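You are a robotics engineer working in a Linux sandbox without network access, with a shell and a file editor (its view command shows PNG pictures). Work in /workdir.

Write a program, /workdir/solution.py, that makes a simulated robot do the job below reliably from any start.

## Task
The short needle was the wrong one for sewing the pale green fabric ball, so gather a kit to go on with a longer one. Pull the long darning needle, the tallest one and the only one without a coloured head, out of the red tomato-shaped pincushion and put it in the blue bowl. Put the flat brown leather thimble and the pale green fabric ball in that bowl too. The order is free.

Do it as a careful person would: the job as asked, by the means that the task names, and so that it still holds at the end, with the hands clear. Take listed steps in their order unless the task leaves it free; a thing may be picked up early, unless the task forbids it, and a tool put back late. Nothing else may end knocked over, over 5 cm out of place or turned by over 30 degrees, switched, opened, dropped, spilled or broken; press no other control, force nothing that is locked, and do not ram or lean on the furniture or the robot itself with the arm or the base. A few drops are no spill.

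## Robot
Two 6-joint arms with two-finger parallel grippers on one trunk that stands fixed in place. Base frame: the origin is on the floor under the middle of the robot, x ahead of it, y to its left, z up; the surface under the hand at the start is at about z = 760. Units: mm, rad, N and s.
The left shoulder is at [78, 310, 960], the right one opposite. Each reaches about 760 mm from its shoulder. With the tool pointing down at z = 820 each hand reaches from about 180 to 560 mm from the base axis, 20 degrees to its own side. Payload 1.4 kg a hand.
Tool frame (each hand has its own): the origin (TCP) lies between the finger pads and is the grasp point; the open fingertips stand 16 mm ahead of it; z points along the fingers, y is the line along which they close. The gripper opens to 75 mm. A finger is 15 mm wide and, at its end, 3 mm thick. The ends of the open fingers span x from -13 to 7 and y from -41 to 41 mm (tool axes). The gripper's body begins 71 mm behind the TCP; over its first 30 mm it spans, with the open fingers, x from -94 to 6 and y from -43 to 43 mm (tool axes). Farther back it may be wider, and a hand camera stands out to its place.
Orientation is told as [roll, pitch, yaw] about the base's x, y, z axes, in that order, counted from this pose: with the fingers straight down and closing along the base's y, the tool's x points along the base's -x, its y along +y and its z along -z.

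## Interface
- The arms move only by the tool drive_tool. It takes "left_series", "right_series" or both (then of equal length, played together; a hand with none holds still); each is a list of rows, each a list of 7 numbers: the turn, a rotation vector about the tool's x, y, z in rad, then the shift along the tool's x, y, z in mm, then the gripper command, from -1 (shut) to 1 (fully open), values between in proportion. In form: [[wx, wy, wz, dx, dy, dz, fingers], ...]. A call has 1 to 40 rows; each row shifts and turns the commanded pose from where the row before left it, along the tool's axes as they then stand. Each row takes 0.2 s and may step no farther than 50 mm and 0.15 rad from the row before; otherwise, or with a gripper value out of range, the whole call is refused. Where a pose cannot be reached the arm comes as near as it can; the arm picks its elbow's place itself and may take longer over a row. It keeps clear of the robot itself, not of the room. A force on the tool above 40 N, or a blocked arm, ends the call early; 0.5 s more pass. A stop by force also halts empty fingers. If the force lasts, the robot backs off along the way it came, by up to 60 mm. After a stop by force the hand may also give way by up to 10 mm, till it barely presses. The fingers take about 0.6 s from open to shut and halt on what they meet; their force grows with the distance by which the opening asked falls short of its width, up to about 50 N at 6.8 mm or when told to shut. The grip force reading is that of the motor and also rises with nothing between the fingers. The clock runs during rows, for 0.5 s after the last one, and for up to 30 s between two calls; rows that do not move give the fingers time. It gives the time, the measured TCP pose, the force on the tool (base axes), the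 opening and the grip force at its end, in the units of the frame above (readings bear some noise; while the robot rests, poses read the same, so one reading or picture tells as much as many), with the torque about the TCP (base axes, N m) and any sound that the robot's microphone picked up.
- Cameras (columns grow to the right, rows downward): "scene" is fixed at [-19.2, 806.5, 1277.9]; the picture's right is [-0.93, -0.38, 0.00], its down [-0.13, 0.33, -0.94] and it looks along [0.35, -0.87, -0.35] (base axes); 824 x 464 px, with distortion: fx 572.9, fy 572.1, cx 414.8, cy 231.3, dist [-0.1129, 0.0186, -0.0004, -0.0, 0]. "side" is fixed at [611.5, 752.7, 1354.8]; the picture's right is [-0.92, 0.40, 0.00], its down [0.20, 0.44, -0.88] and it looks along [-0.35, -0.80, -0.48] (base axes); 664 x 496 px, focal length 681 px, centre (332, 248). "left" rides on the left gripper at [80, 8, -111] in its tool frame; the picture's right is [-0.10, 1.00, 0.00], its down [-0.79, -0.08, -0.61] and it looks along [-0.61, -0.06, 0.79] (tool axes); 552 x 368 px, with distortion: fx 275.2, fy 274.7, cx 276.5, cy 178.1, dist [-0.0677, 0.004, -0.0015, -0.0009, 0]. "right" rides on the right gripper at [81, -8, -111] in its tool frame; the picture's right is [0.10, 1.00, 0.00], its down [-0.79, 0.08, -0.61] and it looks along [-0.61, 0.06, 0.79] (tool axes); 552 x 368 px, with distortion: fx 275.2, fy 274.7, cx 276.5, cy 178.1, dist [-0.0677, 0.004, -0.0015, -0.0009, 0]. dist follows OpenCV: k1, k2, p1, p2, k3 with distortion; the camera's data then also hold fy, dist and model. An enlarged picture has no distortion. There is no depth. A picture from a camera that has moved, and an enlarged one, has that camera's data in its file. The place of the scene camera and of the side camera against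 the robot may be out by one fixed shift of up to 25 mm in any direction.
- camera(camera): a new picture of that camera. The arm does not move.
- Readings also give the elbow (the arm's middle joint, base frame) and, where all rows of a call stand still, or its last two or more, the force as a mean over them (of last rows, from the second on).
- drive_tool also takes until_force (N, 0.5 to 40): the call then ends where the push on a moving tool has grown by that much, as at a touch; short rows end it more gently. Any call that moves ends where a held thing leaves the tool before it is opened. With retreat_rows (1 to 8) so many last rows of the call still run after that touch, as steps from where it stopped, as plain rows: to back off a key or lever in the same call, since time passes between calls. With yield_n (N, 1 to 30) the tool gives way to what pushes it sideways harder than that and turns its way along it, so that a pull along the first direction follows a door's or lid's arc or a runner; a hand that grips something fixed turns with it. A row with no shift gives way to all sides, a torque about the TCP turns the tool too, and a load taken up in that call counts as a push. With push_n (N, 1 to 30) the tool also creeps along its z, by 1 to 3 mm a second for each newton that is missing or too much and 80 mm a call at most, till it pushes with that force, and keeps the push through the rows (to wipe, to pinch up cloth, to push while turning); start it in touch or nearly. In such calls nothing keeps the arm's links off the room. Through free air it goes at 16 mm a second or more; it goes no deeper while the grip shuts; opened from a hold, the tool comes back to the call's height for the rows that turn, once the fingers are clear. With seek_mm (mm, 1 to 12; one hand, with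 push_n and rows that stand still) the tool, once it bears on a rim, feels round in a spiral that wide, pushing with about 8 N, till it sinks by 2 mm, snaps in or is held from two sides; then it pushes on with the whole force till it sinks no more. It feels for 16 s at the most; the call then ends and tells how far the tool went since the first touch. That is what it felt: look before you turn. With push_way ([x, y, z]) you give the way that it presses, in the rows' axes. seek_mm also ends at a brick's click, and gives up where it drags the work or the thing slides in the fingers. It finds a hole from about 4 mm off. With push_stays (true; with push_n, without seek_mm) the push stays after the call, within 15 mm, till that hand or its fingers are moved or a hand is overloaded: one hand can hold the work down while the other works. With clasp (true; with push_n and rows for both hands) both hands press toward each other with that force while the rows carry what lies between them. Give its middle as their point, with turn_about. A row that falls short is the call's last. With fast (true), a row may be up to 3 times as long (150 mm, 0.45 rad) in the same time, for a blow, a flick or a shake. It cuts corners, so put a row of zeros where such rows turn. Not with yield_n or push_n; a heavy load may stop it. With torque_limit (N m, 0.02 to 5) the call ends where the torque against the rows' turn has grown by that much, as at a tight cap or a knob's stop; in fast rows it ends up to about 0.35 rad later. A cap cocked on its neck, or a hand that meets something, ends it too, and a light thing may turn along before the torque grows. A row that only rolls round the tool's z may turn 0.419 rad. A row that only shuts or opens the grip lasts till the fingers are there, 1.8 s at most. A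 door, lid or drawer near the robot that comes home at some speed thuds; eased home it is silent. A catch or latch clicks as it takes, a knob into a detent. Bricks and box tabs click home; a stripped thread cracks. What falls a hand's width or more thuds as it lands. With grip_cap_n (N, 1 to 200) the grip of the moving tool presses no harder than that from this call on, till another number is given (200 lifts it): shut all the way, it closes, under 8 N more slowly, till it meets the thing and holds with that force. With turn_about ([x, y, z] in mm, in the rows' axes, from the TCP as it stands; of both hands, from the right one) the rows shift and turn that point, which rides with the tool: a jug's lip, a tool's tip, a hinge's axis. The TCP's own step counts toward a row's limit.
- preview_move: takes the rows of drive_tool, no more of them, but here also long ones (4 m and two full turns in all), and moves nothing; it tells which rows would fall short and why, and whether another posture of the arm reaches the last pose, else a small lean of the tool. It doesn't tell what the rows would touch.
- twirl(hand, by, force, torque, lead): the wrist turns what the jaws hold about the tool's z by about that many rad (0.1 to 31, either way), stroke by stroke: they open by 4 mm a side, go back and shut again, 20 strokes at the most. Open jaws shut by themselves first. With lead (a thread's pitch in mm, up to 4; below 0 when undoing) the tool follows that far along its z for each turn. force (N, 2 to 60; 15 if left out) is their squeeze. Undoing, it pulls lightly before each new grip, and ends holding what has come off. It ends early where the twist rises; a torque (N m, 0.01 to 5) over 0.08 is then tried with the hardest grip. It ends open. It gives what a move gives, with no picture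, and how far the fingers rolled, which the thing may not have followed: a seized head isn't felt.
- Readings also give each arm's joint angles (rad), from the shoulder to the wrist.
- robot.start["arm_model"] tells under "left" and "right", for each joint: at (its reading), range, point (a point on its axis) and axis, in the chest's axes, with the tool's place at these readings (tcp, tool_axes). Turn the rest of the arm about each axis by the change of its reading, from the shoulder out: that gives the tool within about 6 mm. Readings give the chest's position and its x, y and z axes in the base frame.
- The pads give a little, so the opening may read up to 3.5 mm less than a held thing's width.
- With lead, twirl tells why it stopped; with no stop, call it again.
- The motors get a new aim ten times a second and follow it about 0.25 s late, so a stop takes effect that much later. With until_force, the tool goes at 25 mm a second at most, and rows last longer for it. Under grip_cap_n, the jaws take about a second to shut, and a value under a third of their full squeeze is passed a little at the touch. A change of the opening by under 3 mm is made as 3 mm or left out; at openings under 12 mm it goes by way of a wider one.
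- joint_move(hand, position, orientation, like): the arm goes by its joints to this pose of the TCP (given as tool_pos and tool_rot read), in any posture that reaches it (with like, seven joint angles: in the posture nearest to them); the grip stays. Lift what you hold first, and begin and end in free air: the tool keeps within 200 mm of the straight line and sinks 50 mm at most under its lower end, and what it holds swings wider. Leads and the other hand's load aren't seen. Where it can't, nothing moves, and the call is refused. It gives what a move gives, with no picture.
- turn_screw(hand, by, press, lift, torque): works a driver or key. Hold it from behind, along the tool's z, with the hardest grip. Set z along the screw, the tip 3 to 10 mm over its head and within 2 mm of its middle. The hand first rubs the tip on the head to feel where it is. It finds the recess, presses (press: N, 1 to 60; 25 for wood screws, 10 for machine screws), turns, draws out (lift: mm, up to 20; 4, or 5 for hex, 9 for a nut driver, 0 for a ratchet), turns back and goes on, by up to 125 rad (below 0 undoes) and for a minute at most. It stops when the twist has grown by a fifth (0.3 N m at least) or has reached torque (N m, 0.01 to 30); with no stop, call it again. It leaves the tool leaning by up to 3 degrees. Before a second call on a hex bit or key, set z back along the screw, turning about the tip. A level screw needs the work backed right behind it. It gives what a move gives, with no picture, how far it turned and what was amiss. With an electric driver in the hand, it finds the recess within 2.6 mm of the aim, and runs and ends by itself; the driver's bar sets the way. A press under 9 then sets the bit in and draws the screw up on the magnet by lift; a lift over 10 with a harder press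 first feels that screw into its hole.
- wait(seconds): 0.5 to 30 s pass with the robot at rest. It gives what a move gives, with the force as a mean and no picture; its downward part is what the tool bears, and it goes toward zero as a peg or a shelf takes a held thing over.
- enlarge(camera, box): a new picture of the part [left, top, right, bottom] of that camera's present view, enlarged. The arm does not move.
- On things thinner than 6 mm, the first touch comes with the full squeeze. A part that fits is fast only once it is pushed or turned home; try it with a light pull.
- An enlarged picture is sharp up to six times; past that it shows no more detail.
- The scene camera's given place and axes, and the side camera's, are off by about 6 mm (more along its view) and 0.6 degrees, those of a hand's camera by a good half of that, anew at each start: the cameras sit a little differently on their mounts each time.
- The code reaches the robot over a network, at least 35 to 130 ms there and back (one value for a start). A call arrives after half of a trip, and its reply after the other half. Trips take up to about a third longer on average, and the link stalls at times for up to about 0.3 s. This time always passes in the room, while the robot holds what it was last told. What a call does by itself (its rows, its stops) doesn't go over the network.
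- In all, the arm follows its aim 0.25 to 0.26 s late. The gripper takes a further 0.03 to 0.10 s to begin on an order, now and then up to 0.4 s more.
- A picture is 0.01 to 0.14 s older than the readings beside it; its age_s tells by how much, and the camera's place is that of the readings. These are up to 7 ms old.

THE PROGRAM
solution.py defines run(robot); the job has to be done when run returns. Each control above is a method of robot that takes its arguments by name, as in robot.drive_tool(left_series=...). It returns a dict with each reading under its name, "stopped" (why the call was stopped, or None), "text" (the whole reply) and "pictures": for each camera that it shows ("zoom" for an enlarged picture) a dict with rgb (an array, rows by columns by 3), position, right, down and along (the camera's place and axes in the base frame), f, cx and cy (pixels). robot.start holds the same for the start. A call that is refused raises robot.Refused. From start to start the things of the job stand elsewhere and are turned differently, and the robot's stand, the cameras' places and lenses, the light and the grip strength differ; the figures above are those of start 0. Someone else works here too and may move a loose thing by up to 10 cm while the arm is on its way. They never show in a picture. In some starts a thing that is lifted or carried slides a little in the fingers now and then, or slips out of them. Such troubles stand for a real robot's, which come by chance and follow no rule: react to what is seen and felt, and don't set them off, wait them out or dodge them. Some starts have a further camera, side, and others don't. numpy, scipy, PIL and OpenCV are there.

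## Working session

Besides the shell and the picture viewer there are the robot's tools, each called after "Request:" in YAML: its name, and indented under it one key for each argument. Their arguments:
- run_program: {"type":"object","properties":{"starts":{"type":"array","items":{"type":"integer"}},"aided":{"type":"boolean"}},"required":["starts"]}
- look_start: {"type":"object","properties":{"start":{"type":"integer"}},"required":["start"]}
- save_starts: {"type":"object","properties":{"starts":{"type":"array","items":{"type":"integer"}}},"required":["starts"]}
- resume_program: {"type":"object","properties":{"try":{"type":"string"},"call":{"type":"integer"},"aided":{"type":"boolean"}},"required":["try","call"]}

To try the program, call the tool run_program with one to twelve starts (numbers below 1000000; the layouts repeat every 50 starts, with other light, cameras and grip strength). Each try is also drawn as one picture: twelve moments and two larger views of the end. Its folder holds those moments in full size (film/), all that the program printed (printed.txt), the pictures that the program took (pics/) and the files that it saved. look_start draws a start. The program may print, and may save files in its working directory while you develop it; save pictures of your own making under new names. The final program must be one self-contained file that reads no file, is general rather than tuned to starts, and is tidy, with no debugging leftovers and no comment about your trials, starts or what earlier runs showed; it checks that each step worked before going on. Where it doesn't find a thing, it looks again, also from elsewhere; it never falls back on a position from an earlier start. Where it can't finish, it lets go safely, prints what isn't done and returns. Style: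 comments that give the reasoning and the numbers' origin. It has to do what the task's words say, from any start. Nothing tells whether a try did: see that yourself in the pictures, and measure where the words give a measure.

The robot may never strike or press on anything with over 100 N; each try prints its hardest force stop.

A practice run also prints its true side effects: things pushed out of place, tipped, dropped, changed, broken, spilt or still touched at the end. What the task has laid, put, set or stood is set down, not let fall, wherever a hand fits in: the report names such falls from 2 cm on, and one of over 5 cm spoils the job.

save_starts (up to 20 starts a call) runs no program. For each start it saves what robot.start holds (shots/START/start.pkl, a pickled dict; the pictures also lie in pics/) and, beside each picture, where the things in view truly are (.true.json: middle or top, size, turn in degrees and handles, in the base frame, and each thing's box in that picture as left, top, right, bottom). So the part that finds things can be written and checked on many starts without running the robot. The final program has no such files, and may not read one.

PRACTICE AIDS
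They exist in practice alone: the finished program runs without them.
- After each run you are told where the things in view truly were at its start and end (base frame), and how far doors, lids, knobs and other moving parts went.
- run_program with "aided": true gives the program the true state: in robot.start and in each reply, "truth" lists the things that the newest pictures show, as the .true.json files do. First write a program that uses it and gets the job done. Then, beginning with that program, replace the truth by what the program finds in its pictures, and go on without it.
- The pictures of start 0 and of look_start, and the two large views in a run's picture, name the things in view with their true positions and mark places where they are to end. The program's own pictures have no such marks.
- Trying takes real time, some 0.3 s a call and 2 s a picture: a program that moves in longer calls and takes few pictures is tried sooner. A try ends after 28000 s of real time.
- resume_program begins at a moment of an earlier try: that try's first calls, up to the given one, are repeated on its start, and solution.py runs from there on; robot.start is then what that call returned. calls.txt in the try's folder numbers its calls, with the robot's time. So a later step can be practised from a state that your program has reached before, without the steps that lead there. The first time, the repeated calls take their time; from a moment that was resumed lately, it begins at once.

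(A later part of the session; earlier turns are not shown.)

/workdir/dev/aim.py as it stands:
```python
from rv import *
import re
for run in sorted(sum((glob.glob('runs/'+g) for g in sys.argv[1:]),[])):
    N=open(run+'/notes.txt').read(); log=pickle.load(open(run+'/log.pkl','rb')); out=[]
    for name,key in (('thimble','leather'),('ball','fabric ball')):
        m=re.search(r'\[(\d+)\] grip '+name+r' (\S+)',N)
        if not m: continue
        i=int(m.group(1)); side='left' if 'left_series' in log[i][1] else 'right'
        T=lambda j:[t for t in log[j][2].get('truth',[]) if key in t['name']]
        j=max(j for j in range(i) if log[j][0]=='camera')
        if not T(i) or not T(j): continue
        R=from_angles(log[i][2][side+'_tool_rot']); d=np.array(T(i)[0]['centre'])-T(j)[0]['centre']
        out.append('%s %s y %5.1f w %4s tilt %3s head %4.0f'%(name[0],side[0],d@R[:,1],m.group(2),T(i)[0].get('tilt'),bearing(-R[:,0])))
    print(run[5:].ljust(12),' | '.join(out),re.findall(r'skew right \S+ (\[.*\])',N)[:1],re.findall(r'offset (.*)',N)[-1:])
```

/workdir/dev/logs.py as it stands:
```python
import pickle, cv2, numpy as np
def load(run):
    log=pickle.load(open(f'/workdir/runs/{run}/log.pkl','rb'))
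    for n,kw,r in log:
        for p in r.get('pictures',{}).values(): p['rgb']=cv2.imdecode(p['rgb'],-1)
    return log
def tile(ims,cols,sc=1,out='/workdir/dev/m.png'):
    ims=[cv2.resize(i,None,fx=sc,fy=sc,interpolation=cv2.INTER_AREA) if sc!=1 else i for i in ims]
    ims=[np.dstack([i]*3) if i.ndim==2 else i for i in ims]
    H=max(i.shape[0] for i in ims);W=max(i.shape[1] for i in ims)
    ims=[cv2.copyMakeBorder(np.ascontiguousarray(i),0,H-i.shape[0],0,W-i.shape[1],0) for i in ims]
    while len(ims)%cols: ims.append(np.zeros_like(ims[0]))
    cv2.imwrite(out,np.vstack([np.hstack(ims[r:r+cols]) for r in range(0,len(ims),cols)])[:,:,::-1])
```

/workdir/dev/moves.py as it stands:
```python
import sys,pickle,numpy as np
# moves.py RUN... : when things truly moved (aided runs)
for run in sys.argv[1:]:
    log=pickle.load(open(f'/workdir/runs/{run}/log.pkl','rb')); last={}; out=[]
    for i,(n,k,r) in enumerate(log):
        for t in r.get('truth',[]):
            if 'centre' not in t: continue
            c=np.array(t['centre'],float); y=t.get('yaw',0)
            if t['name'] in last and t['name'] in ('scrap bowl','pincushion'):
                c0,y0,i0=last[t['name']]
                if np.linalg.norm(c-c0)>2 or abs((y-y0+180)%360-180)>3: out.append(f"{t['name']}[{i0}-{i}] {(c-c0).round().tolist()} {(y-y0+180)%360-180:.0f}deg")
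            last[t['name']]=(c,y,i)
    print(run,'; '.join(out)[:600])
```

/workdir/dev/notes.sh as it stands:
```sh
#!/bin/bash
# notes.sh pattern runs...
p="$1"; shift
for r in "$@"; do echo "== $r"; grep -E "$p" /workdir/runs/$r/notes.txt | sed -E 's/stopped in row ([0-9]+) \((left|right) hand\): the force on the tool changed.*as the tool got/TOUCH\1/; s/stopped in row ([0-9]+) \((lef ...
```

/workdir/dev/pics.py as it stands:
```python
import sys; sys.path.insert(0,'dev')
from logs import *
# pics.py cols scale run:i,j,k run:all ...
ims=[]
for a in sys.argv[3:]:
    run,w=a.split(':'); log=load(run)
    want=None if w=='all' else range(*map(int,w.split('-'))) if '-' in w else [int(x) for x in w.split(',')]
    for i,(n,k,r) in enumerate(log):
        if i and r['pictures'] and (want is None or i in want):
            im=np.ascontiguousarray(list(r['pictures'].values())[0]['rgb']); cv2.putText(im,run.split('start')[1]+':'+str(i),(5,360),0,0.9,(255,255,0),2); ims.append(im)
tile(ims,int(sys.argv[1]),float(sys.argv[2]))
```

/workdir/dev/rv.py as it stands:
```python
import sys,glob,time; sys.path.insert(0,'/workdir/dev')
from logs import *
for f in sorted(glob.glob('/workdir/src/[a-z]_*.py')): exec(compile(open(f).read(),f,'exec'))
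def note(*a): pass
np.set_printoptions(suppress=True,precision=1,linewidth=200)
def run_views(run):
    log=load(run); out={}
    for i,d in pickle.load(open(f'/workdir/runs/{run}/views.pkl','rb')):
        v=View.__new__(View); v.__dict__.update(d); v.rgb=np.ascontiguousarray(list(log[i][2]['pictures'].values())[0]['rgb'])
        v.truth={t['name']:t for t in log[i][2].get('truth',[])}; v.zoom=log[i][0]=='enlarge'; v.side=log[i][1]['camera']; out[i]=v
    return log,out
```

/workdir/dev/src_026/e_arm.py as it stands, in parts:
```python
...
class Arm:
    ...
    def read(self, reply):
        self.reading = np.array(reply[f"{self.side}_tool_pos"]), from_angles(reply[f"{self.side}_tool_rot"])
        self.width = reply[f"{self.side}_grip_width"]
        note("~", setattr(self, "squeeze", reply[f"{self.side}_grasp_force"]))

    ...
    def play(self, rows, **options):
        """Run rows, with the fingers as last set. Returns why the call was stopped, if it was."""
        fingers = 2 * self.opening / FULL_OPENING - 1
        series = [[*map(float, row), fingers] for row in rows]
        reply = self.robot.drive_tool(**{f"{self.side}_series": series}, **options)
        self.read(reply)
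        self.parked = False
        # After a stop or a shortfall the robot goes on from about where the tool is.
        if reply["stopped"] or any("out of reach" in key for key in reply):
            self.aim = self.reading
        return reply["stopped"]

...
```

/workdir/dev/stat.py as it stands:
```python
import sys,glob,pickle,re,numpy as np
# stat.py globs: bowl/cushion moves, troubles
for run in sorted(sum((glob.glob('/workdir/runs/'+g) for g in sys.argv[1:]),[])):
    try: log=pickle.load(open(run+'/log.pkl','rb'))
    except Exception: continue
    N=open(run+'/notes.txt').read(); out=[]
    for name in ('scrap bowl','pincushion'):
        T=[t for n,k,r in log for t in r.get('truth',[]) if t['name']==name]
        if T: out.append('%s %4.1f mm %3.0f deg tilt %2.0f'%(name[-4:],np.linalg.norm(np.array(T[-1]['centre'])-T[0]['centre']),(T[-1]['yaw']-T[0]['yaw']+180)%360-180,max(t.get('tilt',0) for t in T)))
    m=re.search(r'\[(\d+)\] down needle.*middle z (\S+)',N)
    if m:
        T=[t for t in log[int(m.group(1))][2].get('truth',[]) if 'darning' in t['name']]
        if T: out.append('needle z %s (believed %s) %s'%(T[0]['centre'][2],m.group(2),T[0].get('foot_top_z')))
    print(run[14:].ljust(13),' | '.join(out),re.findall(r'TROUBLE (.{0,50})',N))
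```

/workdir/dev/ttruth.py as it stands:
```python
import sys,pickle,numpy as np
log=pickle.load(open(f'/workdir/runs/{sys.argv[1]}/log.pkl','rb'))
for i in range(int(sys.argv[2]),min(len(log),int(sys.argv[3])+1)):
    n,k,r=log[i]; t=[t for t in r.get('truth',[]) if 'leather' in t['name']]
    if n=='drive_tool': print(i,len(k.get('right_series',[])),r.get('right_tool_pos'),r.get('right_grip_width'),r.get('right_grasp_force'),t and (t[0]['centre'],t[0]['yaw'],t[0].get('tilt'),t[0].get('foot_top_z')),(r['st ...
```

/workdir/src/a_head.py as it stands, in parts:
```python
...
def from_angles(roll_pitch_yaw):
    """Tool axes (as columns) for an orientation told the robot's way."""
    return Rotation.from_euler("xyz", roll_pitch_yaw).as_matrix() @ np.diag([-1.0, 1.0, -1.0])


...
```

Request:
run_program:
  starts: [26,27,28,29,50,51,53,54]
  aided: true

```text
start 26: the program ran to its end; ended at 220 s after 158 calls; force stops 0; side effects: long darning needle was let fall 3 cm into its place; picture: runs/028_start26/film.png
truly, at the start (base frame, mm): scrap bowl middle [527.0, 58.0, 782.0], turned -47.0 degrees; leather thimble middle [531.0, -60.0, 766.0], turned -171.0 degrees; fabric ball middle [430.0, -80.0, 775.0], turned -90.0 degrees
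truly, at the end (base frame, mm): long darning needle middle [513.0, 75.0, 767.0], turned -142.0 degrees; scrap bowl middle [527.0, 58.0, 782.0], turned -47.0 degrees; leather thimble middle [521.0, 61.0, 773.0], turned -126.0 degrees; fabric ball middle [549.0, 57.0, 782.0], turned -42.0 degrees; glass-headed pin middle [547.0, 213.0, 802.0], turned -19.0 degrees; glass-headed pin middle [563.0, 224.0, 804.0], turned -71.0 degrees; glass-headed pin middle [552.0, 194.0, 804.0], turned 32.0 degrees; glass-headed pin middle [567.0, 182.0, 802.0], turned 83.0 degrees; pincushion middle [570.0, 205.0, 782.0], turned 92.0 degrees; glass-headed pin middle [593.0, 208.0, 802.0], turned -174.0 degrees; glass-headed pin middle [584.0, 191.0, 804.0], turned 135.0 degrees
truly, parts that move: sewing box lid turns from 0 (shut) to 93 (open) degrees: -0 at the start, -0 to -0 on the way, -0 at the end
All three things are in the bowl.

start 27: the program ran to its end; ended at 208 s after 146 calls; force stops 0; side effects: none; picture: runs/028_start27/film.png
truly, at the start (base frame, mm): scrap bowl middle [424.0, 50.0, 782.0], turned 26.0 degrees; leather thimble middle [433.0, -84.0, 766.0], turned -78.0 degrees; fabric ball middle [330.0, -80.0, 775.0], turned -90.0 degrees; sewing box lid middle [642.0, -231.0, 813.0], turned to -0.0 degrees (shut 0.0, open 93.0); pot of finished beads middle [580.0, 515.0, 790.0], turned 10.0 degrees; finished fabric bead middle [580.0, 486.0, 777.0], turned -90.0 degrees; finished fabric bead middle [580.0, 515.0, 777.0], turned -90.0 degrees; finished fabric bead middle [580.0, 543.0, 777.0], turned -90.0 degrees; sewing box middle [642.0, -231.0, 785.0], turned -91.0 degrees; finished fabric bead middle [605.0, 501.0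, 777.0], turned -90.0 degrees; pincushion middle [470.0, 200.0, 782.0], turned 90.0 degrees; finished fabric bead middle [605.0, 529.0, 777.0], turned -90.0 degrees; bail of the pot of finished beads middle [630.0, 524.0, 822.0], turned to -0.0 degrees (shut 0.0, open 165.0); stray fabric scrap middle [634.0, 41.0, 766.0], its own corners [[628.0, 55.0, 766.0], [627.0, 33.0, 766.0], [639.0, 32.0, 766.0], [640.0, 43.0, 766.0]], 100% lying open; fabric scrap middle [680.0, -26.0, 766.0], its own corners [[677.0, -21.0, 766.0], [675.0, -31.0, 766.0], [682.0, -34.0, 766.0], [685.0, -20.0, 767.0]], 100% lying open
truly, at the end (base frame, mm): long darning needle middle [430.0, 55.0, 767.0], turned -131.0 degrees; scrap bowl middle [423.0, 62.0, 782.0], turned 7.0 degrees; leather thimble middle [438.0, 58.0, 775.0], turned -38.0 degrees; fabric ball middle [402.0, 55.0, 782.0], turned -79.0 degrees; glass-headed pin middle [445.0, 211.0, 802.0], turned -18.0 degrees; glass-headed pin middle [460.0, 223.0, 804.0], turned -70.0 degrees; glass-headed pin middle [450.0, 193.0, 804.0], turned 33.0 degrees; glass-headed pin middle [491.0, 207.0, 802.0], turned -173.0 degrees; glass-headed pin middle [465.0, 181.0, 802.0], turned 85.0 degrees; pincushion middle [468.0, 204.0, 782.0], turned 93.0 degrees; glass-headed pin middle [482.0, 190.0, 804.0], turned 136.0 degrees; pot of finished beads middle [580.0, 515.0, 790.0], turned 10.0 degrees; thread spool middle [568.0, -590.0, 797.0], turned -90.0 degrees; top drawer of the notions chest middle [681.0, -410.0, 945.0], slid to 0.0 (shut 0.0, open 140.0); bail of the pot of finished beads middle [630.0, 524.0, 822.0], turned to -0.0 degrees (shut 0.0, open 165.0); second drawer of the notions chest middle [681.0, -410.0, 889.0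], slid to 0.0 (shut 0.0, open 140.0)
truly, parts that move: sewing box lid turns from 0 (shut) to 93 (open) degrees: -0 at the start, -0 to -0 on the way, -0 at the end; bail of the pot of finished beads turns from 0 (shut) to 165 (open) degrees: -0 at the start, -0 to -0 on the way, -0 at the end; top drawer of the notions chest slides from 0 (shut) to 140 (open) mm: 0 at the start, 0 to 0 on the way, 0 at the end; second drawer of the notions chest slides from 0 (shut) to 140 (open) mm: 0 at the start, 0 to 0 on the way, 0 at the end; lid of the recipe box turns from 0 (shut) to 110 (open) degrees: -0 at the start, -0 to -0 on the way, -0 at the end; third drawer of the notions chest slides from 0 (shut) to 140 (open) mm: 0 at the start, 0 to 0 on the way, 0 at the end
All three things are in the bowl.

start 28: the program ran to its end; ended at 181 s after 126 calls; force stops 0; side effects: thimble was dropped, not set down; leather thimble was let fall 6 cm into its place; picture: runs/028_start28/film.png
truly, at the start (base frame, mm): scrap bowl middle [408.0, -50.0, 782.0], turned -155.0 degrees; leather thimble middle [463.0, -271.0, 766.0], turned -178.0 degrees; fabric ball middle [380.0, -180.0, 775.0], turned -90.0 degrees; pot of finished beads middle [630.0, 415.0, 790.0], turned 10.0 degrees; finished fabric bead middle [630.0, 415.0, 777.0], turned -90.0 degrees; finished fabric bead middle [630.0, 443.0, 777.0], turned -90.0 degrees; finished fabric bead middle [630.0, 386.0, 777.0], turned -90.0 degrees; finished fabric bead middle [655.0, 429.0, 777.0], turned -90.0 degrees; finished fabric bead middle [655.0, 400.0, 777.0], turned -90.0 degrees; bail of the pot of finished beads middle [680.0, 424.0, 822.0], turned to -0.0 degrees (shut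 0.0, open 165.0); sewing box lid middle [691.0, -331.0, 813.0], turned to -0.0 degrees (shut 0.0, open 93.0); small thread reel middle [667.0, -462.0, 898.0], turned -90.0 degrees; sewing box middle [692.0, -331.0, 785.0], turned -91.0 degrees; pincushion middle [520.0, 100.0, 782.0], turned 90.0 degrees
truly, at the end (base frame, mm): long darning needle middle [408.0, -48.0, 767.0], turned -112.0 degrees; scrap bowl middle [408.0, -50.0, 782.0], turned -155.0 degrees; leather thimble middle [402.0, -74.0, 776.0], turned 176.0 degrees; fabric ball middle [413.0, -41.0, 783.0], turned -90.0 degrees; pot of finished beads middle [630.0, 415.0, 790.0], turned 10.0 degrees; small thread reel middle [667.0, -462.0, 898.0], turned -90.0 degrees; glass-headed pin middle [499.0, 93.0, 804.0], turned 32.0 degrees; pincushion middle [517.0, 104.0, 782.0], turned 92.0 degrees; glass-headed pin middle [540.0, 106.0, 802.0], turned -173.0 degrees; bail of the pot of finished beads middle [680.0, 424.0, 822.0], turned to -0.0 degrees (shut 0.0, open 165.0); glass-headed pin middle [514.0, 81.0, 802.0], turned 84.0 degrees; glass-headed pin middle [531.0, 89.0, 804.0], turned 135.0 degrees
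truly, parts that move: bail of the pot of finished beads turns from 0 (shut) to 165 (open) degrees: -0 at the start, -0 to -0 on the way, -0 at the end; sewing box lid turns from 0 (shut) to 93 (open) degrees: -0 at the start, -0 to -0 on the way, -0 at the end; bail of the small aluminium pot turns from 0 (shut) to 165 (open) degrees: -0 at the start, -0 to -0 on the way, -0 at the end; second drawer of the notions chest slides from 0 (shut) to 140 (open) mm: 0 at the start, 0 to 0 on the way, 0 at the end; top drawer of the notions chest slides from 0 (shut) to 140 (open) mm: 0 at the start, 0 to 0 on the way, 0 at the end; third drawer of the notions chest slides from 0 (shut) to 140 (open) mm: 0 at the start, 0 to 0 on the way, 0 at the end; bottom drawer of the notions chest slides from 0 (shut) to 140 (open) mm: 0 at the start, 0 to 0 on the way, 0 at the end
thimble, attempt 1: the thimble is not in the fingers
All three things are in the bowl.

start 29: the program ran to its end; ended at 197 s after 138 calls; force stops 0; side effects: none; picture: runs/028_start29/film.png
truly, at the start (base frame, mm): scrap bowl middle [308.0, 113.0, 782.0], turned 14.0 degrees; leather thimble middle [404.0, -118.0, 766.0], turned -40.0 degrees; fabric ball middle [330.0, -80.0, 775.0], turned -90.0 degrees; pot of finished beads middle [580.0, 515.0, 790.0], turned 10.0 degrees; sewing box lid middle [642.0, -231.0, 813.0], turned to -0.0 degrees (shut 0.0, open 93.0); finished fabric bead middle [580.0, 486.0, 777.0], turned -90.0 degrees; finished fabric bead middle [580.0, 515.0, 777.0], turned -90.0 degrees; finished fabric bead middle [580.0, 543.0, 777.0], turned -90.0 degrees; pincushion middle [470.0, 200.0, 782.0], turned 90.0 degrees; sewing box middle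 [642.0, -231.0, 785.0], turned -91.0 degrees; finished fabric bead middle [605.0, 501.0, 777.0], turned -90.0 degrees; finished fabric bead middle [605.0, 529.0, 777.0], turned -90.0 degrees; bail of the pot of finished beads middle [630.0, 524.0, 822.0], turned to -0.0 degrees (shut 0.0, open 165.0); stray fabric scrap middle [634.0, 41.0, 766.0], its own corners [[628.0, 55.0, 766.0], [627.0, 33.0, 766.0], [639.0, 32.0, 766.0], [640.0, 43.0, 766.0]], 100% lying open; fabric scrap middle [680.0, -26.0, 766.0], its own corners [[677.0, -21.0, 766.0], [675.0, -31.0, 766.0], [682.0, -34.0, 766.0], [685.0, -20.0, 767.0]], 100% lying open
truly, at the end (base frame, mm): long darning needle middle [309.0, 110.0, 767.0], turned -158.0 degrees; scrap bowl middle [312.0, 114.0, 782.0], turned 21.0 degrees; leather thimble middle [322.0, 110.0, 774.0], turned -46.0 degrees; fabric ball middle [287.0, 100.0, 785.0], turned -28.0 degrees; glass-headed pin middle [444.0, 212.0, 802.0], turned -15.0 degrees; glass-headed pin middle [458.0, 224.0, 804.0], turned -67.0 degrees; glass-headed pin middle [450.0, 194.0, 804.0], turned 36.0 degrees; glass-headed pin middle [489.0, 210.0, 802.0], turned -170.0 degrees; glass-headed pin middle [465.0, 182.0, 802.0], turned 87.0 degrees; pincushion middle [467.0, 205.0, 782.0], turned 96.0 degrees; glass-headed pin middle [481.0, 192.0, 804.0], turned 139.0 degrees; thread spool middle [568.0, -590.0, 797.0], turned -90.0 degrees; top drawer of the notions chest middle [681.0, -410.0, 945.0], slid to 0.0 (shut 0.0, open 140.0); second drawer of the notions chest middle [681.0, -410.0, 889.0], slid to 0.0 (shut 0.0, open 140.0); lid of the recipe box middle [696.0, -396.0, 1001.0], turned to -0.0 degrees (shut 0.0, open 110.0); flat box for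 recipe sheets middle [698.0, -396.0, 994.0], turned -90.0 degrees
truly, parts that move: sewing box lid turns from 0 (shut) to 93 (open) degrees: -0 at the start, -0 to -0 on the way, -0 at the end; bail of the pot of finished beads turns from 0 (shut) to 165 (open) degrees: -0 at the start, -0 to -0 on the way, -0 at the end; top drawer of the notions chest slides from 0 (shut) to 140 (open) mm: 0 at the start, 0 to 0 on the way, 0 at the end; second drawer of the notions chest slides from 0 (shut) to 140 (open) mm: 0 at the start, 0 to 0 on the way, 0 at the end; lid of the recipe box turns from 0 (shut) to 110 (open) degrees: -0 at the start, -0 to -0 on the way, -0 at the end; third drawer of the notions chest slides from 0 (shut) to 140 (open) mm: 0 at the start, 0 to 0 on the way, 0 at the end
All three things are in the bowl.

start 50: the program ran to its end; ended at 181 s after 130 calls; force stops 0; side effects: none; picture: runs/028_start50/film.png
truly, at the start (base frame, mm): scrap bowl middle [335.0, -7.0, 782.0], turned -139.0 degrees; leather thimble middle [412.0, -169.0, 766.0], turned -18.0 degrees; fabric ball middle [330.0, -130.0, 775.0], turned -90.0 degrees; pot of finished beads middle [580.0, 465.0, 790.0], turned 10.0 degrees; finished fabric bead middle [580.0, 436.0, 777.0], turned -90.0 degrees; finished fabric bead middle [580.0, 465.0, 777.0], turned -90.0 degrees; finished fabric bead middle [580.0, 493.0, 777.0], turned -90.0 degrees; pincushion middle [470.0, 150.0, 782.0], turned 90.0 degrees; sewing box lid middle [641.0, -281.0, 813.0], turned to -0.0 degrees (shut 0.0, open 93.0); bail of the pot of finished beads middle [630.0, 474.0, 822.0], turned to -0.0 degrees (shut 0.0, open 165.0); finished fabric bead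 middle [605.0, 451.0, 777.0], turned -90.0 degrees; finished fabric bead middle [605.0, 479.0, 777.0], turned -90.0 degrees; small thread reel middle [617.0, -412.0, 898.0], turned -90.0 degrees; sewing box middle [642.0, -281.0, 785.0], turned -91.0 degrees; stray fabric scrap middle [634.0, -9.0, 766.0], its own corners [[628.0, 5.0, 766.0], [627.0, -17.0, 766.0], [639.0, -18.0, 766.0], [640.0, -7.0, 766.0]], 100% lying open; fabric scrap middle [680.0, -76.0, 766.0], its own corners [[677.0, -71.0, 766.0], [675.0, -81.0, 766.0], [682.0, -84.0, 766.0], [685.0, -70.0, 767.0]], 100% lying open
truly, at the end (base frame, mm): long darning needle middle [339.0, -8.0, 767.0], turned -137.0 degrees; scrap bowl middle [335.0, -7.0, 782.0], turned -139.0 degrees; leather thimble middle [348.0, -10.0, 775.0], turned -25.0 degrees; fabric ball middle [309.0, -10.0, 785.0], turned -79.0 degrees; small thread reel middle [617.0, -412.0, 898.0], turned -90.0 degrees; pincushion middle [466.0, 155.0, 782.0], turned 94.0 degrees; pot of finished beads middle [580.0, 465.0, 790.0], turned 10.0 degrees; glass-headed pin middle [464.0, 132.0, 802.0], turned 86.0 degrees; small thread reel middle [620.0, -510.0, 898.0], turned -10.0 degrees; bail of the pot of finished beads middle [630.0, 474.0, 822.0], turned to -0.0 degrees (shut 0.0, open 165.0); top drawer of the notions chest middle [681.0, -460.0, 945.0], slid to 0.0 (shut 0.0, open 140.0); sewing box lid middle [641.0, -281.0, 813.0], turned to -0.0 degrees (shut 0.0, open 93.0); second drawer of the notions chest middle [681.0, -460.0, 889.0], slid to 0.0 (shut 0.0, open 140.0); lid of the recipe box middle [696.0, -446.0, 1001.0], turned to -0.0 degrees (shut 0.0, open 110.0); flat box for recipe sheets middle [698.0, -446.0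, 994.0], turned -90.0 degrees; thread spool middle [568.0, -640.0, 797.0], turned -90.0 degrees
truly, parts that move: sewing box lid turns from 0 (shut) to 93 (open) degrees: -0 at the start, -0 to -0 on the way, -0 at the end; bail of the pot of finished beads turns from 0 (shut) to 165 (open) degrees: -0 at the start, -0 to -0 on the way, -0 at the end; top drawer of the notions chest slides from 0 (shut) to 140 (open) mm: 0 at the start, 0 to 0 on the way, 0 at the end; second drawer of the notions chest slides from 0 (shut) to 140 (open) mm: 0 at the start, 0 to 0 on the way, 0 at the end; lid of the recipe box turns from 0 (shut) to 110 (open) degrees: -0 at the start, -0 to -0 on the way, -0 at the end; third drawer of the notions chest slides from 0 (shut) to 140 (open) mm: 0 at the start, 0 to 0 on the way, 0 at the end
All three things are in the bowl.

start 51: the program ran to its end; ended at 198 s after 136 calls; force stops 0; side effects: none; picture: runs/028_start51/film.png
truly, at the start (base frame, mm): long darning needle middle [583.0, 219.0, 811.0], turned -124.0 degrees; scrap bowl middle [432.0, 76.0, 782.0], turned -63.0 degrees; leather thimble middle [422.0, -135.0, 766.0], turned 132.0 degrees; fabric ball middle [430.0, -80.0, 775.0], turned -90.0 degrees; glass-headed pin middle [548.0, 208.0, 802.0], turned -21.0 degrees; glass-headed pin middle [566.0, 177.0, 802.0], turned 81.0 degrees; glass-headed pin middle [564.0, 219.0, 804.0], turned -73.0 degrees; pincushion middle [570.0, 200.0, 782.0], turned 90.0 degrees
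truly, at the end (base frame, mm): long darning needle middle [433.0, 74.0, 767.0], turned -122.0 degrees; scrap bowl middle [432.0, 75.0, 782.0], turned -61.0 degrees; leather thimble middle [425.0, 82.0, 774.0], turned 128.0 degrees; fabric ball middle [453.0, 86.0, 783.0], turned -116.0 degrees; glass-headed pin middle [544.0, 207.0, 802.0], turned -16.0 degrees; glass-headed pin middle [559.0, 219.0, 804.0], turned -67.0 degrees; glass-headed pin middle [550.0, 189.0, 804.0], turned 36.0 degrees; glass-headed pin middle [566.0, 177.0, 802.0], turned 87.0 degrees; pincushion middle [567.0, 201.0, 782.0], turned 95.0 degrees; glass-headed pin middle [590.0, 205.0, 802.0], turned -170.0 degrees; glass-headed pin middle [582.0, 187.0, 804.0], turned 138.0 degrees
truly, parts that move: bail of the pot of finished beads turns from 0 (shut) to 165 (open) degrees: -0 at the start, -0 to -0 on the way, -0 at the end; sewing box lid turns from 0 (shut) to 93 (open) degrees: -0 at the start, -0 to -0 on the way, -0 at the end
All three things are in the bowl.

start 53: the program ran to its end; ended at 210 s after 152 calls; force stops 0; side effects: none; picture: runs/028_start53/film.png
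truly, at the start (base frame, mm): scrap bowl middle [409.0, 14.0, 782.0], turned -96.0 degrees; leather thimble middle [454.0, -257.0, 766.0], turned 66.0 degrees; fabric ball middle [430.0, -130.0, 775.0], turned -90.0 degrees; small thread reel middle [717.0, -412.0, 898.0], turned -90.0 degrees
truly, at the end (base frame, mm): long darning needle middle [397.0, 28.0, 767.0], turned -115.0 degrees; scrap bowl middle [416.0, 20.0, 782.0], turned -82.0 degrees; leather thimble middle [423.0, 39.0, 777.0], turned 94.0 degrees; fabric ball middle [402.0, 6.0, 782.0], turned -77.0 degrees; glass-headed pin middle [543.0, 159.0, 802.0], turned -15.0 degrees; glass-headed pin middle [557.0, 171.0, 804.0], turned -67.0 degrees; glass-headed pin middle [549.0, 141.0, 804.0], turned 36.0 degrees; pincushion middle [566.0, 152.0, 782.0], turned 96.0 degrees; glass-headed pin middle [564.0, 129.0, 802.0], turned 88.0 degrees; glass-headed pin middle [589.0, 157.0, 802.0], turned -170.0 degrees; glass-headed pin middle [581.0, 139.0, 804.0], turned 139.0 degrees
truly, parts that move: bail of the pot of finished beads turns from 0 (shut) to 165 (open) degrees: -0 at the start, -0 to -0 on the way, -0 at the end; sewing box lid turns from 0 (shut) to 93 (open) degrees: -0 at the start, -0 to -0 on the way, -0 at the end; second drawer of the notions chest slides from 0 (shut) to 140 (open) mm: 0 at the start, 0 to 0 on the way, 0 at the end; top drawer of the notions chest slides from 0 (shut) to 140 (open) mm: 0 at the start, 0 to 0 on the way, 0 at the end; third drawer of the notions chest slides from 0 (shut) to 140 (open) mm: 0 at the start, 0 to 0 on the way, 0 at the end; bottom drawer of the notions chest slides from 0 (shut) to 140 (open) mm: 0 at the start, 0 to 0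 on the way, 0 at the end; lid of the recipe box turns from 0 (shut) to 110 (open) degrees: -0 at the start, -0 to -0 on the way, -0 at the end
All three things are in the bowl.

start 54: the program ran to its end; ended at 182 s after 124 calls; force stops 0; side effects: thimble was dropped, not set down; leather thimble was let fall 6 cm into its place; picture: runs/028_start54/film.png
truly, at the start (base frame, mm): scrap bowl middle [488.0, -6.0, 782.0], turned 92.0 degrees; leather thimble middle [551.0, -184.0, 766.0], turned -97.0 degrees; fabric ball middle [430.0, -130.0, 775.0], turned -90.0 degrees
truly, at the end (base frame, mm): long darning needle middle [483.0, -3.0, 767.0], turned -113.0 degrees; scrap bowl middle [488.0, -6.0, 782.0], turned 92.0 degrees; leather thimble middle [486.0, -4.0, 772.0], turned -84.0 degrees; fabric ball middle [483.0, -20.0, 790.0], turned -108.0 degrees; glass-headed pin middle [545.0, 161.0, 802.0], turned -18.0 degrees; glass-headed pin middle [550.0, 142.0, 804.0], turned 34.0 degrees; pincushion middle [567.0, 154.0, 782.0], turned 94.0 degrees; glass-headed pin middle [565.0, 130.0, 802.0], turned 85.0 degrees; glass-headed pin middle [590.0, 157.0, 802.0], turned -172.0 degrees; glass-headed pin middle [582.0, 140.0, 804.0], turned 136.0 degrees
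truly, parts that move: bail of the pot of finished beads turns from 0 (shut) to 165 (open) degrees: -0 at the start, -0 to -0 on the way, -0 at the end; sewing box lid turns from 0 (shut) to 93 (open) degrees: -0 at the start, -0 to -0 on the way, -0 at the end
thimble, attempt 1: the thimble is not in the fingers
thimble, attempt 2: stopped in row 1 (right hand): the held thing left the tool; the commanded pose is now the measured one
All three things are in the bowl.
```

```bash
cd /workdir && python3 dev/stat.py '028*'; python3 dev/aim.py '028*'; dev/notes.sh 'thimble|!!|sound' 028_start{28,54}; python3 dev/moves.py 028_start{27,53}
```

```text
028_start26   bowl  0.0 mm   0 deg tilt  0 | hion  5.0 mm   2 deg tilt  1 | needle z 790.0 (believed 786.32) [773.0, 807.0] []
028_start27   bowl 12.0 mm -19 deg tilt  4 | hion  4.5 mm   3 deg tilt  0 | needle z 781.0 (believed 784.47) [779.0, 783.0] []
028_start28   bowl  0.0 mm   0 deg tilt  0 | hion  5.0 mm   2 deg tilt  0 | needle z 778.0 (believed 784.79) [767.0, 789.0] ['thimble the thimble is not in the fingers']
028_start29   bowl  4.1 mm   7 deg tilt  9 | hion  5.8 mm   6 deg tilt  0 | needle z 784.0 (believed 782.49) [782.0, 787.0] []
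028_start50   bowl  0.0 mm   0 deg tilt  0 | hion  6.4 mm   4 deg tilt  0 | needle z 782.0 (believed 782.86) [767.0, 798.0] []
028_start51   bowl  1.0 mm   2 deg tilt  0 | hion  3.2 mm   5 deg tilt  1 | needle z 780.0 (believed 782.91) [771.0, 788.0] []
028_start53   bowl  9.2 mm  14 deg tilt 11 | hion  4.5 mm   6 deg tilt  1 | needle z 780.0 (believed 788.46) [772.0, 788.0] []
028_start54   bowl  0.0 mm   0 deg tilt  0 | hion  5.0 mm   4 deg tilt  0 | needle z 782.0 (believed 786.87) [767.0, 798.0] ['thimble the thimble is not in the fingers', 'thimble stopped in row 1 (right hand): the held th']
028_start26  t r y   1.0 w 18.80 tilt   0 head    5 | b l y  -0.7 w 25.40 tilt   1 head  -46 ['[-2.6  0.5  1.3]'] ['[ 1.3  1.7 -1.3]']
028_start27  t r y   0.0 w 18.90 tilt   0 head  100 | b l y  -1.4 w 25.30 tilt   0 head  -56 ['[-2.9  1.   1. ]'] ['[-0.1 -2.8  3.6]']
028_start28  t r y  -2.0 w 19.00 tilt   0 head    1 | b r y   4.4 w 24.50 tilt   3 head   18 ['[-2.2  0.4  2.4]'] ['[ 0.2  2.9 -0.9]']
028_start29  t r y   1.4 w 18.70 tilt   1 head  -44 | b l y  -1.4 w 26.60 tilt   0 head  -54 ['[ 3.1 -1.9  0.1]'] ['[-2.5  2.2  6.1]']
028_start50  t r y   2.2 w 18.40 tilt   0 head  -18 | b r y   2.2 w 24.10 tilt   0 head   34 ['[-1.7  0.1 -1.4]'] ['[ 0.2 -1.7  1.5]']
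028_start51  t r y   0.7 w 19.30 tilt   1 head  -48 | b r y  -0.4 w 25.10 tilt   0 head   26 ['[-3.9 -0.8  3.4]'] ['[ 1.8 -7.8  5.6]']
028_start53  t r y   0.0 w 18.80 tilt   1 head   62 | b r y  -1.3 w 23.90 tilt   1 head   27 ['[0. 0. 0.]'] ['[ 1.2 -0.9  4.8]']
028_start54  t r y   2.1 w 19.20 tilt   1 head  -96 | b r y  -0.0 w 24.00 tilt   9 head   25 ['[-0.1 -0.9 -0.6]'] ['[ 5.   2.4 -4.8]']
== 028_start28
[10] survey thimble (([ 475.4 -262.8  766. ] 0.96) ([576.2 432.8 766. ] 0.16) ([569.1  20.8 766. ] 0.10))
[61] survey thimble (([ 464.5 -267.3  766. ] 0.97) ([676.2 310.7 766. ] 0.23) ([ 376.5 -154.6  766. ] 0.14))
[64] sight thimble (([ 465.2 -273.5  766. ] 0.87 -177.26 True))
[68] sight thimble (([ 463.7 -274.2  766. ] 0.89 -177.87 True))
[71] sight thimble (([ 462.9 -273.5  766. ] 0.82 -177.49 True))
[71] centre thimble wander 0.72 roll -0.88 aside 1.39 along 0.77 46.70
[78] touch thimble [0.4 0.3 1.2]
[79] grip thimble 19.00 18.20 [ 0.4 -0.3 -0.2]
[83] set down thimble [ -4.4  -1.  -19.5] axes z [ 0.  0. -1.] x [-1.  -0.1 -0. ]
[84] !! stopped in row 4 (right hand): the held thing left the tool; the commanded  ()
[84] TROUBLE thimble the thimble is not in the fingers
[90] in bowl thimble 1063.33
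== 028_start54
[10] survey thimble (([ 554.7 -169.3  766. ] 0.94) ([ 429.3 -107.   766. ] 0.17) ([463.6  43.  766. ] 0.08))
[60] survey thimble (([ 554.6 -183.2  766. ] 0.89) ([ 425.3 -116.1  766. ] 0.21) ([696.5 372.2 766. ] 0.14))
[63] sight thimble (([ 552.4 -180.6  766. ] 0.78 263.44 True))
[67] sight thimble (([ 553.5 -178.8  766. ] 0.69 259.76 True))
[70] sight thimble (([ 552.4 -178.   766. ] 0.62 260.84 True))
[70] centre thimble wander -1.26 roll 1.54 aside -2.42 along 0.71 46.80
[79] touch thimble [ 3.5  0.5 -0.5]
[80] grip thimble 19.20 16.00 [ 3.1 -0.2 -0.2]
[82] !! stopped in row 13 (right hand): the held thing left the tool; the commanded ()
[82] TROUBLE thimble the thimble is not in the fingers
[83] !! stopped in row 1 (right hand): the held thing left the tool; the commanded  ()
[83] TROUBLE thimble stopped in row 1 (right hand): the held thing left the tool; the commanded pose is now the measured one
[89] in bowl thimble 771.98
028_start27 pincushion[29-30] [-2.0, 4.0, 0.0] 3deg; scrap bowl[40-41] [1.0, 7.0, 2.0] -9deg; scrap bowl[41-42] [-2.0, 6.0, 0.0] -12deg; scrap bowl[44-45] [0.0, -2.0, -2.0] 2deg
028_start53 pincushion[28-29] [2.0, -1.0, 0.0] -1deg; pincushion[29-30] [-6.0, 3.0, 0.0] 7deg; scrap bowl[40-41] [2.0, 1.0, 2.0] 0deg; scrap bowl[41-42] [0.0, 3.0, 3.0] 1deg; scrap bowl[44-45] [3.0, -1.0, -5.0] 6deg; scrap bowl[92-93] [0.0, 3.0, 2.0] 4deg; scrap bowl[93-94] [2.0, 0.0, -2.0] 3deg
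```

```bash
cd /workdir && python3 dev/ttruth.py 028_start28 76 86;  python3 dev/ttruth.py 028_start54 77 85; python3 dev/pics.py 3 0.8 028_start28:71,83 028_start54:70; cp dev/m.png dev/m1.png; python3 - <<'E'
import pickle
log=pickle.load(open('/workdir/runs/028_start28/log.pkl','rb'))
for i in (80,81,84): print(i,log[i][2]['text'][:700],'\n')
E
```

```text
76 3 [463.3, -272.7, 775.4] 46.0 0.1 ([463.0, -271.0, 766.0], -178.0, 0, [760.0, 773.0]) 
77 3 [463.3, -273.0, 774.9] 46.0 0.1 ([463.0, -271.0, 766.0], -178.0, 0, [760.0, 773.0]) 
78 3 [463.0, -272.6, 775.8] 46.0 0.1 ([463.0, -271.0, 766.0], -178.0, 0, [760.0, 773.0]) 
79 4 [463.0, -273.2, 775.6] 19.0 18.2 ([463.0, -273.0, 766.0], -178.0, 0, [760.0, 773.0]) 
80 9 [460.6, -272.0, 842.9] 18.5 16.2 ([460.0, -273.0, 831.0], -178.0, 12, [821.0, 842.0]) 
81 16 [408.8, -43.5, 853.9] 18.0 17.9 ([410.0, -47.0, 841.0], -175.0, 15, [831.0, 851.0]) 
84 6 [405.5, -46.1, 830.5] 0.0 19.2 ([406.0, -75.0, 776.0], 177.0, 18, [765.0, 787.0]) stopped in row 4 (right hand): the held 
85 3 [403.1, -47.2, 866.5] 0.0 18.8 ([406.0, -75.0, 776.0], 177.0, 18, [765.0, 788.0]) 
86 8 [392.6, -56.7, 885.7] 75.0 0.1 ([406.0, -75.0, 776.0], 177.0, 18, [765.0, 788.0]) 
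77 3 [554.8, -177.4, 776.2] 45.9 0.2 ([551.0, -184.0, 766.0], -97.0, 0, [760.0, 773.0]) 
78 3 [554.9, -177.6, 775.8] 46.2 0.3 ([551.0, -184.0, 766.0], -97.0, 0, [760.0, 773.0]) 
79 3 [554.7, -177.1, 776.6] 45.9 0.0 ([551.0, -184.0, 766.0], -97.0, 0, [760.0, 773.0]) 
80 4 [554.3, -177.8, 776.4] 19.2 16.0 ([553.0, -185.0, 766.0], -96.0, 1, [760.0, 773.0]) 
81 9 [553.9, -177.9, 845.1] 18.9 16.6 ([553.0, -186.0, 835.0], -97.0, 0, [828.0, 841.0]) 
82 13 [497.4, -9.1, 855.3] 0.0 0.0 ([489.0, -6.0, 771.0], -87.0, 167, [760.0, 783.0]) stopped in row 13 (right hand): the held
83 2 [497.7, -9.7, 855.3] 0.0 0.1 ([489.0, -6.0, 771.0], -87.0, 167, [760.0, 783.0]) stopped in row 1 (right hand): the held 
84 2 [494.9, -12.2, 865.1] 0.0 0.0 ([489.0, -6.0, 771.0], -87.0, 167, [760.0, 783.0]) 
85 26 [462.9, -24.3, 884.9] 74.8 0.1 ([489.0, -6.0, 771.0], -87.0, 167, [760.0, 783.0]) 
80 t: 119.7
left_tool_pos: [270.8, 399.7, 985.9]
left_tool_rot: [0.012, 0.033, -0.011]
left_force: [-1.1, -0.6, -0.3]
left_ft_torque: [-0.02, -0.06, 0.06]
left_grip_width: 74.8
left_grasp_force: 0.0
left_joint angles: [-0.356, 0.03, 0.0, 1.778, 1.361, 1.595, -0.367]
left_elbow: [86.0, 310.0, 1224.0]
right_tool_pos: [460.6, -272.0, 842.9]
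right_tool_rot: [0.021, 0.012, 0.026]
right_force: [-4.9, -0.6, -2.6]
right_ft_torque: [0.0, -0.06, 0.07]
right_grip_width: 18.5
right_grasp_force: 16.2
right_joint angles: [0.058, 0.775, 0.0, 1.3, 1.077, 1.55, 0.031]
right_elbow: [264.9, -288.0, 1148.0]
right joints allow a turn about the tool's z of: [2.094, -2.094]
chest position: [0.0, -0.0, 959.8]
chest ax 

81 t: 124.3
left_tool_pos: [270.8, 399.8, 986.0]
left_tool_rot: [0.012, 0.033, -0.011]
left_force: [-1.5, -1.4, -0.7]
left_ft_torque: [0.02, -0.02, 0.03]
left_grip_width: 74.8
left_grasp_force: 0.0
left_joint angles: [-0.358, 0.03, 0.0, 1.778, 1.361, 1.595, -0.367]
left_elbow: [86.0, 310.0, 1224.0]
right_tool_pos: [408.8, -43.5, 853.9]
right_tool_rot: [0.033, -0.016, 0.07]
right_force: [-3.7, -4.2, -0.5]
right_ft_torque: [0.02, -0.01, 0.04]
right_grip_width: 18.0
right_grasp_force: 17.9
right_joint angles: [0.576, 0.831, 0.0, 1.152, 1.129, 1.55, 0.506]
right_elbow: [240.1, -183.0, 1137.9]
right joints allow a turn about the tool's z of: [1.571, -2.618]
chest position: [0.0, -0.0, 959.8]
chest a 

84 t: 127.5
left_tool_pos: [271.0, 399.5, 986.2]
left_tool_rot: [0.012, 0.031, -0.011]
left_force: [-0.1, -0.3, 0.3]
left_ft_torque: [0.0, -0.02, 0.0]
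left_grip_width: 74.8
left_grasp_force: 0.2
left_joint angles: [-0.356, 0.03, 0.0, 1.778, 1.36, 1.593, -0.367]
left_elbow: [86.0, 310.0, 1224.0]
right_tool_pos: [405.5, -46.1, 830.5]
right_tool_rot: [0.028, -0.018, 0.063]
right_force: [0.1, -0.5, -0.9]
right_ft_torque: [0.0, -0.02, 0.0]
right_grip_width: 0.0
right_grasp_force: 19.2
right_joint angles: [0.578, 0.836, 0.0, 1.237, 1.038, 1.555, 0.515]
right_elbow: [241.1, -182.1, 1137.1]
right joints allow a turn about the tool's z of: [1.571, -2.618]
chest position: [0.0, -0.0, 959.8]
chest axes: [ 
```

View /workdir/dev/m.png

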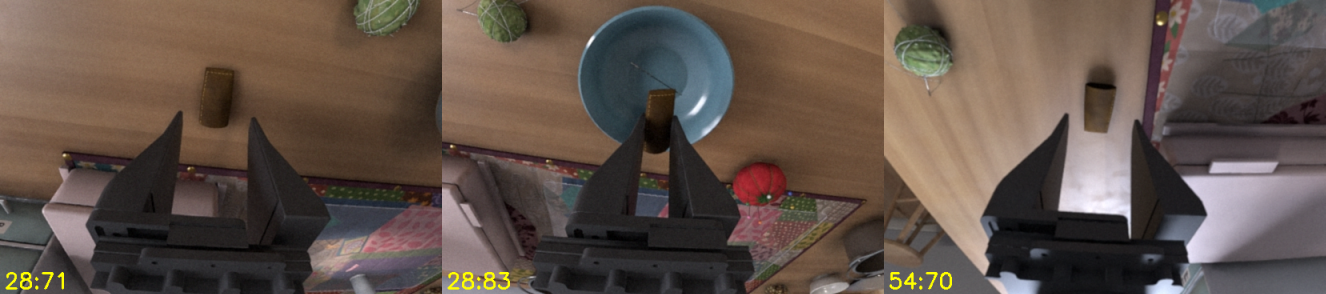

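```bash
cd /workdir && cat > dev/slide.py <<'E'
from rv import *
import re
# slide.py name globs: in-hand displacement (tool frame) per call
key={'thimble':'leather','ball':'fabric ball','needle':'darning'}[sys.argv[1]]
for run in sorted(sum((glob.glob('runs/'+g) for g in sys.argv[2:]),[])):
    try: log=pickle.load(open(run+'/log.pkl','rb'))
    except Exception: continue
    N=open(run+'/notes.txt').read()
    for m in re.finditer(r'\[(\d+)\] '+('squeeze' if key=='darning' else 'grip '+sys.argv[1]),N):
        i=int(m.group(1)); side='left' if 'left_series' in log[i][1] else 'right'; out=[]; d0=None
        for j in range(i,len(log)):
            n,k,r=log[j]
            if n!='drive_tool': continue
            if side+'_series' not in k or k[side+'_series'][-1][-1]>-0.99: break
            T=[t for t in r.get('truth',[]) if key in t['name']]
            if not T: continue
            R=from_angles(r[side+'_tool_rot']); d=(np.array(T[0]['centre'])-r[side+'_tool_pos'])@R
            if d0 is None: d0=d
            e=d-d0; w=r[side+'_grip_width']
            out.append('LOST' if w<3 and key!='darning' else '%.0f,%.0f/%.1f/%d'%(e[0],e[2],w,T[0].get('tilt',0)))
            if out[-1]=='LOST': break
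        print(run[5:].replace('_start',':').ljust(7),'z%4.1f'%(d0[2] if d0 is not None else 0),' '.join(out))
E
python3 dev/slide.py thimble '018*' '021*' '027*' '028*'
```

```text
018:14  z10.1 0,0/18.6/1 -1,0/18.6/3 4,2/18.4/6 3,1/18.4/6 4,1/18.4/6 4,1/18.4/6
018:15  z 6.3 0,0/18.9/0 0,0/18.9/2 0,1/18.9/3 1,2/18.9/3 1,1/18.9/3 0,1/18.9/3
018:16  z 9.8 0,0/18.7/2 2,1/18.5/3 1,3/18.5/4 4,2/18.5/5 3,2/18.5/4 2,2/18.5/4
018:17  z11.7 0,0/18.9/0 1,0/18.9/2 0,2/18.9/0 0,1/18.6/1 1,1/18.6/0 1,1/18.6/0
018:18  z 9.9 0,0/18.9/0 1,-0/18.9/3 2,2/18.9/2 4,3/18.9/2 4,2/18.9/2 3,3/18.7/2
018:19  z 9.5 0,0/18.6/0 -1,-0/18.6/1 -2,2/18.6/1 -3,2/18.6/1 -3,2/18.6/1 -3,2/18.6/1
018:21  z21.7 0,0/18.5/5 3,7/7.0/90 3,7/7.0/89
018:21  z23.6 0,0/18.9/173 1,-0/18.9/172 9,-1/18.9/173 9,-1/18.9/174 9,-1/18.9/174 9,-1/18.9/174
018:22  z11.3 0,0/18.8/0 1,1/18.5/2 0,2/18.5/1 -0,2/18.5/1 -0,2/18.5/1 -0,2/18.5/1
018:23  z10.5 0,0/18.9/0 0,1/18.6/2 2,4/18.6/1 2,3/18.6/1 2,3/18.6/0 2,3/18.6/0
018:24  z13.2 0,0/18.9/0 0,1/18.9/0 0,2/18.9/1 1,2/18.9/1 2,2/18.9/12 1,2/18.9/2 1,0/18.9/1 1,0/18.9/1 1,1/18.9/1 1,0/18.9/0
018:25  z11.2 0,0/18.5/1 1,1/18.5/2 0,2/18.5/0 1,2/18.5/0 -0,3/18.5/0 -0,3/18.5/0
021:12  z12.0 0,0/18.4/1 -1,1/18.4/1 -3,6/18.4/15 -0,5/18.4/16 0,5/18.4/16 2,4/18.4/7 3,3/18.4/13 3,3/18.4/14 3,4/18.4/13 3,3/18.4/13 3,3/18.4/14
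021:16  z10.3 0,0/18.9/1 0,0/18.7/2 1,2/18.7/1 3,1/18.7/1 3,1/18.7/1 2,1/18.7/1
021:20  z15.7 0,0/18.5/1 0,2/18.2/2 LOST
021:20  z16.7 0,0/18.5/167 1,0/18.5/168 2,1/18.5/167 4,1/18.5/167 4,0/18.5/167 3,-0/18.5/167 4,0/18.5/167
021:21  z20.6 0,0/18.9/3 0,2/8.1/83 1,3/8.1/82
021:21  z22.2 0,0/18.9/5 LOST
021:21  z22.5 0,0/18.5/173 1,0/18.5/173 9,-1/18.5/169 9,-1/18.5/170 9,-1/18.5/170 9,-2/18.5/169
021:25  z11.1 0,0/18.5/1 1,1/18.5/1 1,2/18.5/1 2,3/18.5/2 2,2/18.5/1 2,2/18.5/1
021:9   z10.3 0,0/18.8/0 -0,1/18.8/2 1,2/18.8/1 1,2/18.8/1 1,2/18.8/1 2,2/18.8/1
027:2   z 9.5 0,0/18.7/1 1,1/18.7/2 -15,4/18.7/10 -16,4/18.7/11 -16,4/18.7/11 -15,4/18.7/11
027:20  z10.2 0,0/18.9/1 -1,1/18.9/2 2,1/18.9/2 -10,3/18.9/3 -9,3/18.9/2 -10,3/18.9/2 -10,2/18.5/4
027:21  z 9.7 0,0/18.9/0 0,1/18.9/1 6,2/18.9/3 6,3/18.9/3 7,2/18.9/3 7,2/18.9/3 7,2/18.9/3
027:25  z11.0 0,0/19.2/0 -1,1/18.9/2 0,4/18.5/22 0,3/18.5/22 1,4/18.5/22 -0,4/18.5/21
027:7   z 9.1 0,0/19.0/0 -0,0/19.0/2 1,2/19.0/2 -0,2/19.0/1 0,2/18.9/1 1,3/18.9/1 0,1/18.9/1
027:9   z11.0 0,0/18.8/0 -0,0/18.8/2 -1,1/18.8/5 -0,0/18.8/5 -0,-0/18.8/5 0,1/18.8/5
028:26  z14.9 0,0/18.8/0 0,0/18.8/1 3,1/18.8/5 3,1/18.8/5 3,0/18.8/5 3,0/18.8/5
028:27  z10.0 0,0/18.9/0 -1,1/18.8/7 -0,4/18.8/12 0,4/18.8/12 0,5/18.8/12 1,5/18.8/12
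028:28  z 9.6 0,0/19.0/0 0,2/18.5/12 -1,3/18.0/15 LOST
028:29  z 8.1 0,0/18.7/1 -0,1/18.7/1 7,-2/18.7/10 9,-2/18.7/10 9,-2/18.7/11 8,-3/18.7/11
028:50  z10.4 0,0/18.4/0 -0,1/18.4/2 -3,3/18.4/1 -4,4/18.4/1 -4,4/18.4/1 -4,3/18.4/1
028:51  z11.9 0,0/19.3/1 1,1/19.3/2 -3,3/19.2/12 -3,3/19.2/13 -3,4/19.2/12 -3,4/19.2/12
028:53  z11.7 0,0/18.8/1 -1,1/18.5/2 10,6/18.5/12 15,6/18.5/10 17,6/18.5/11 17,6/18.5/11 17,5/18.5/11
028:54  z10.3 0,0/19.2/1 -1,-0/18.9/0 LOST
```

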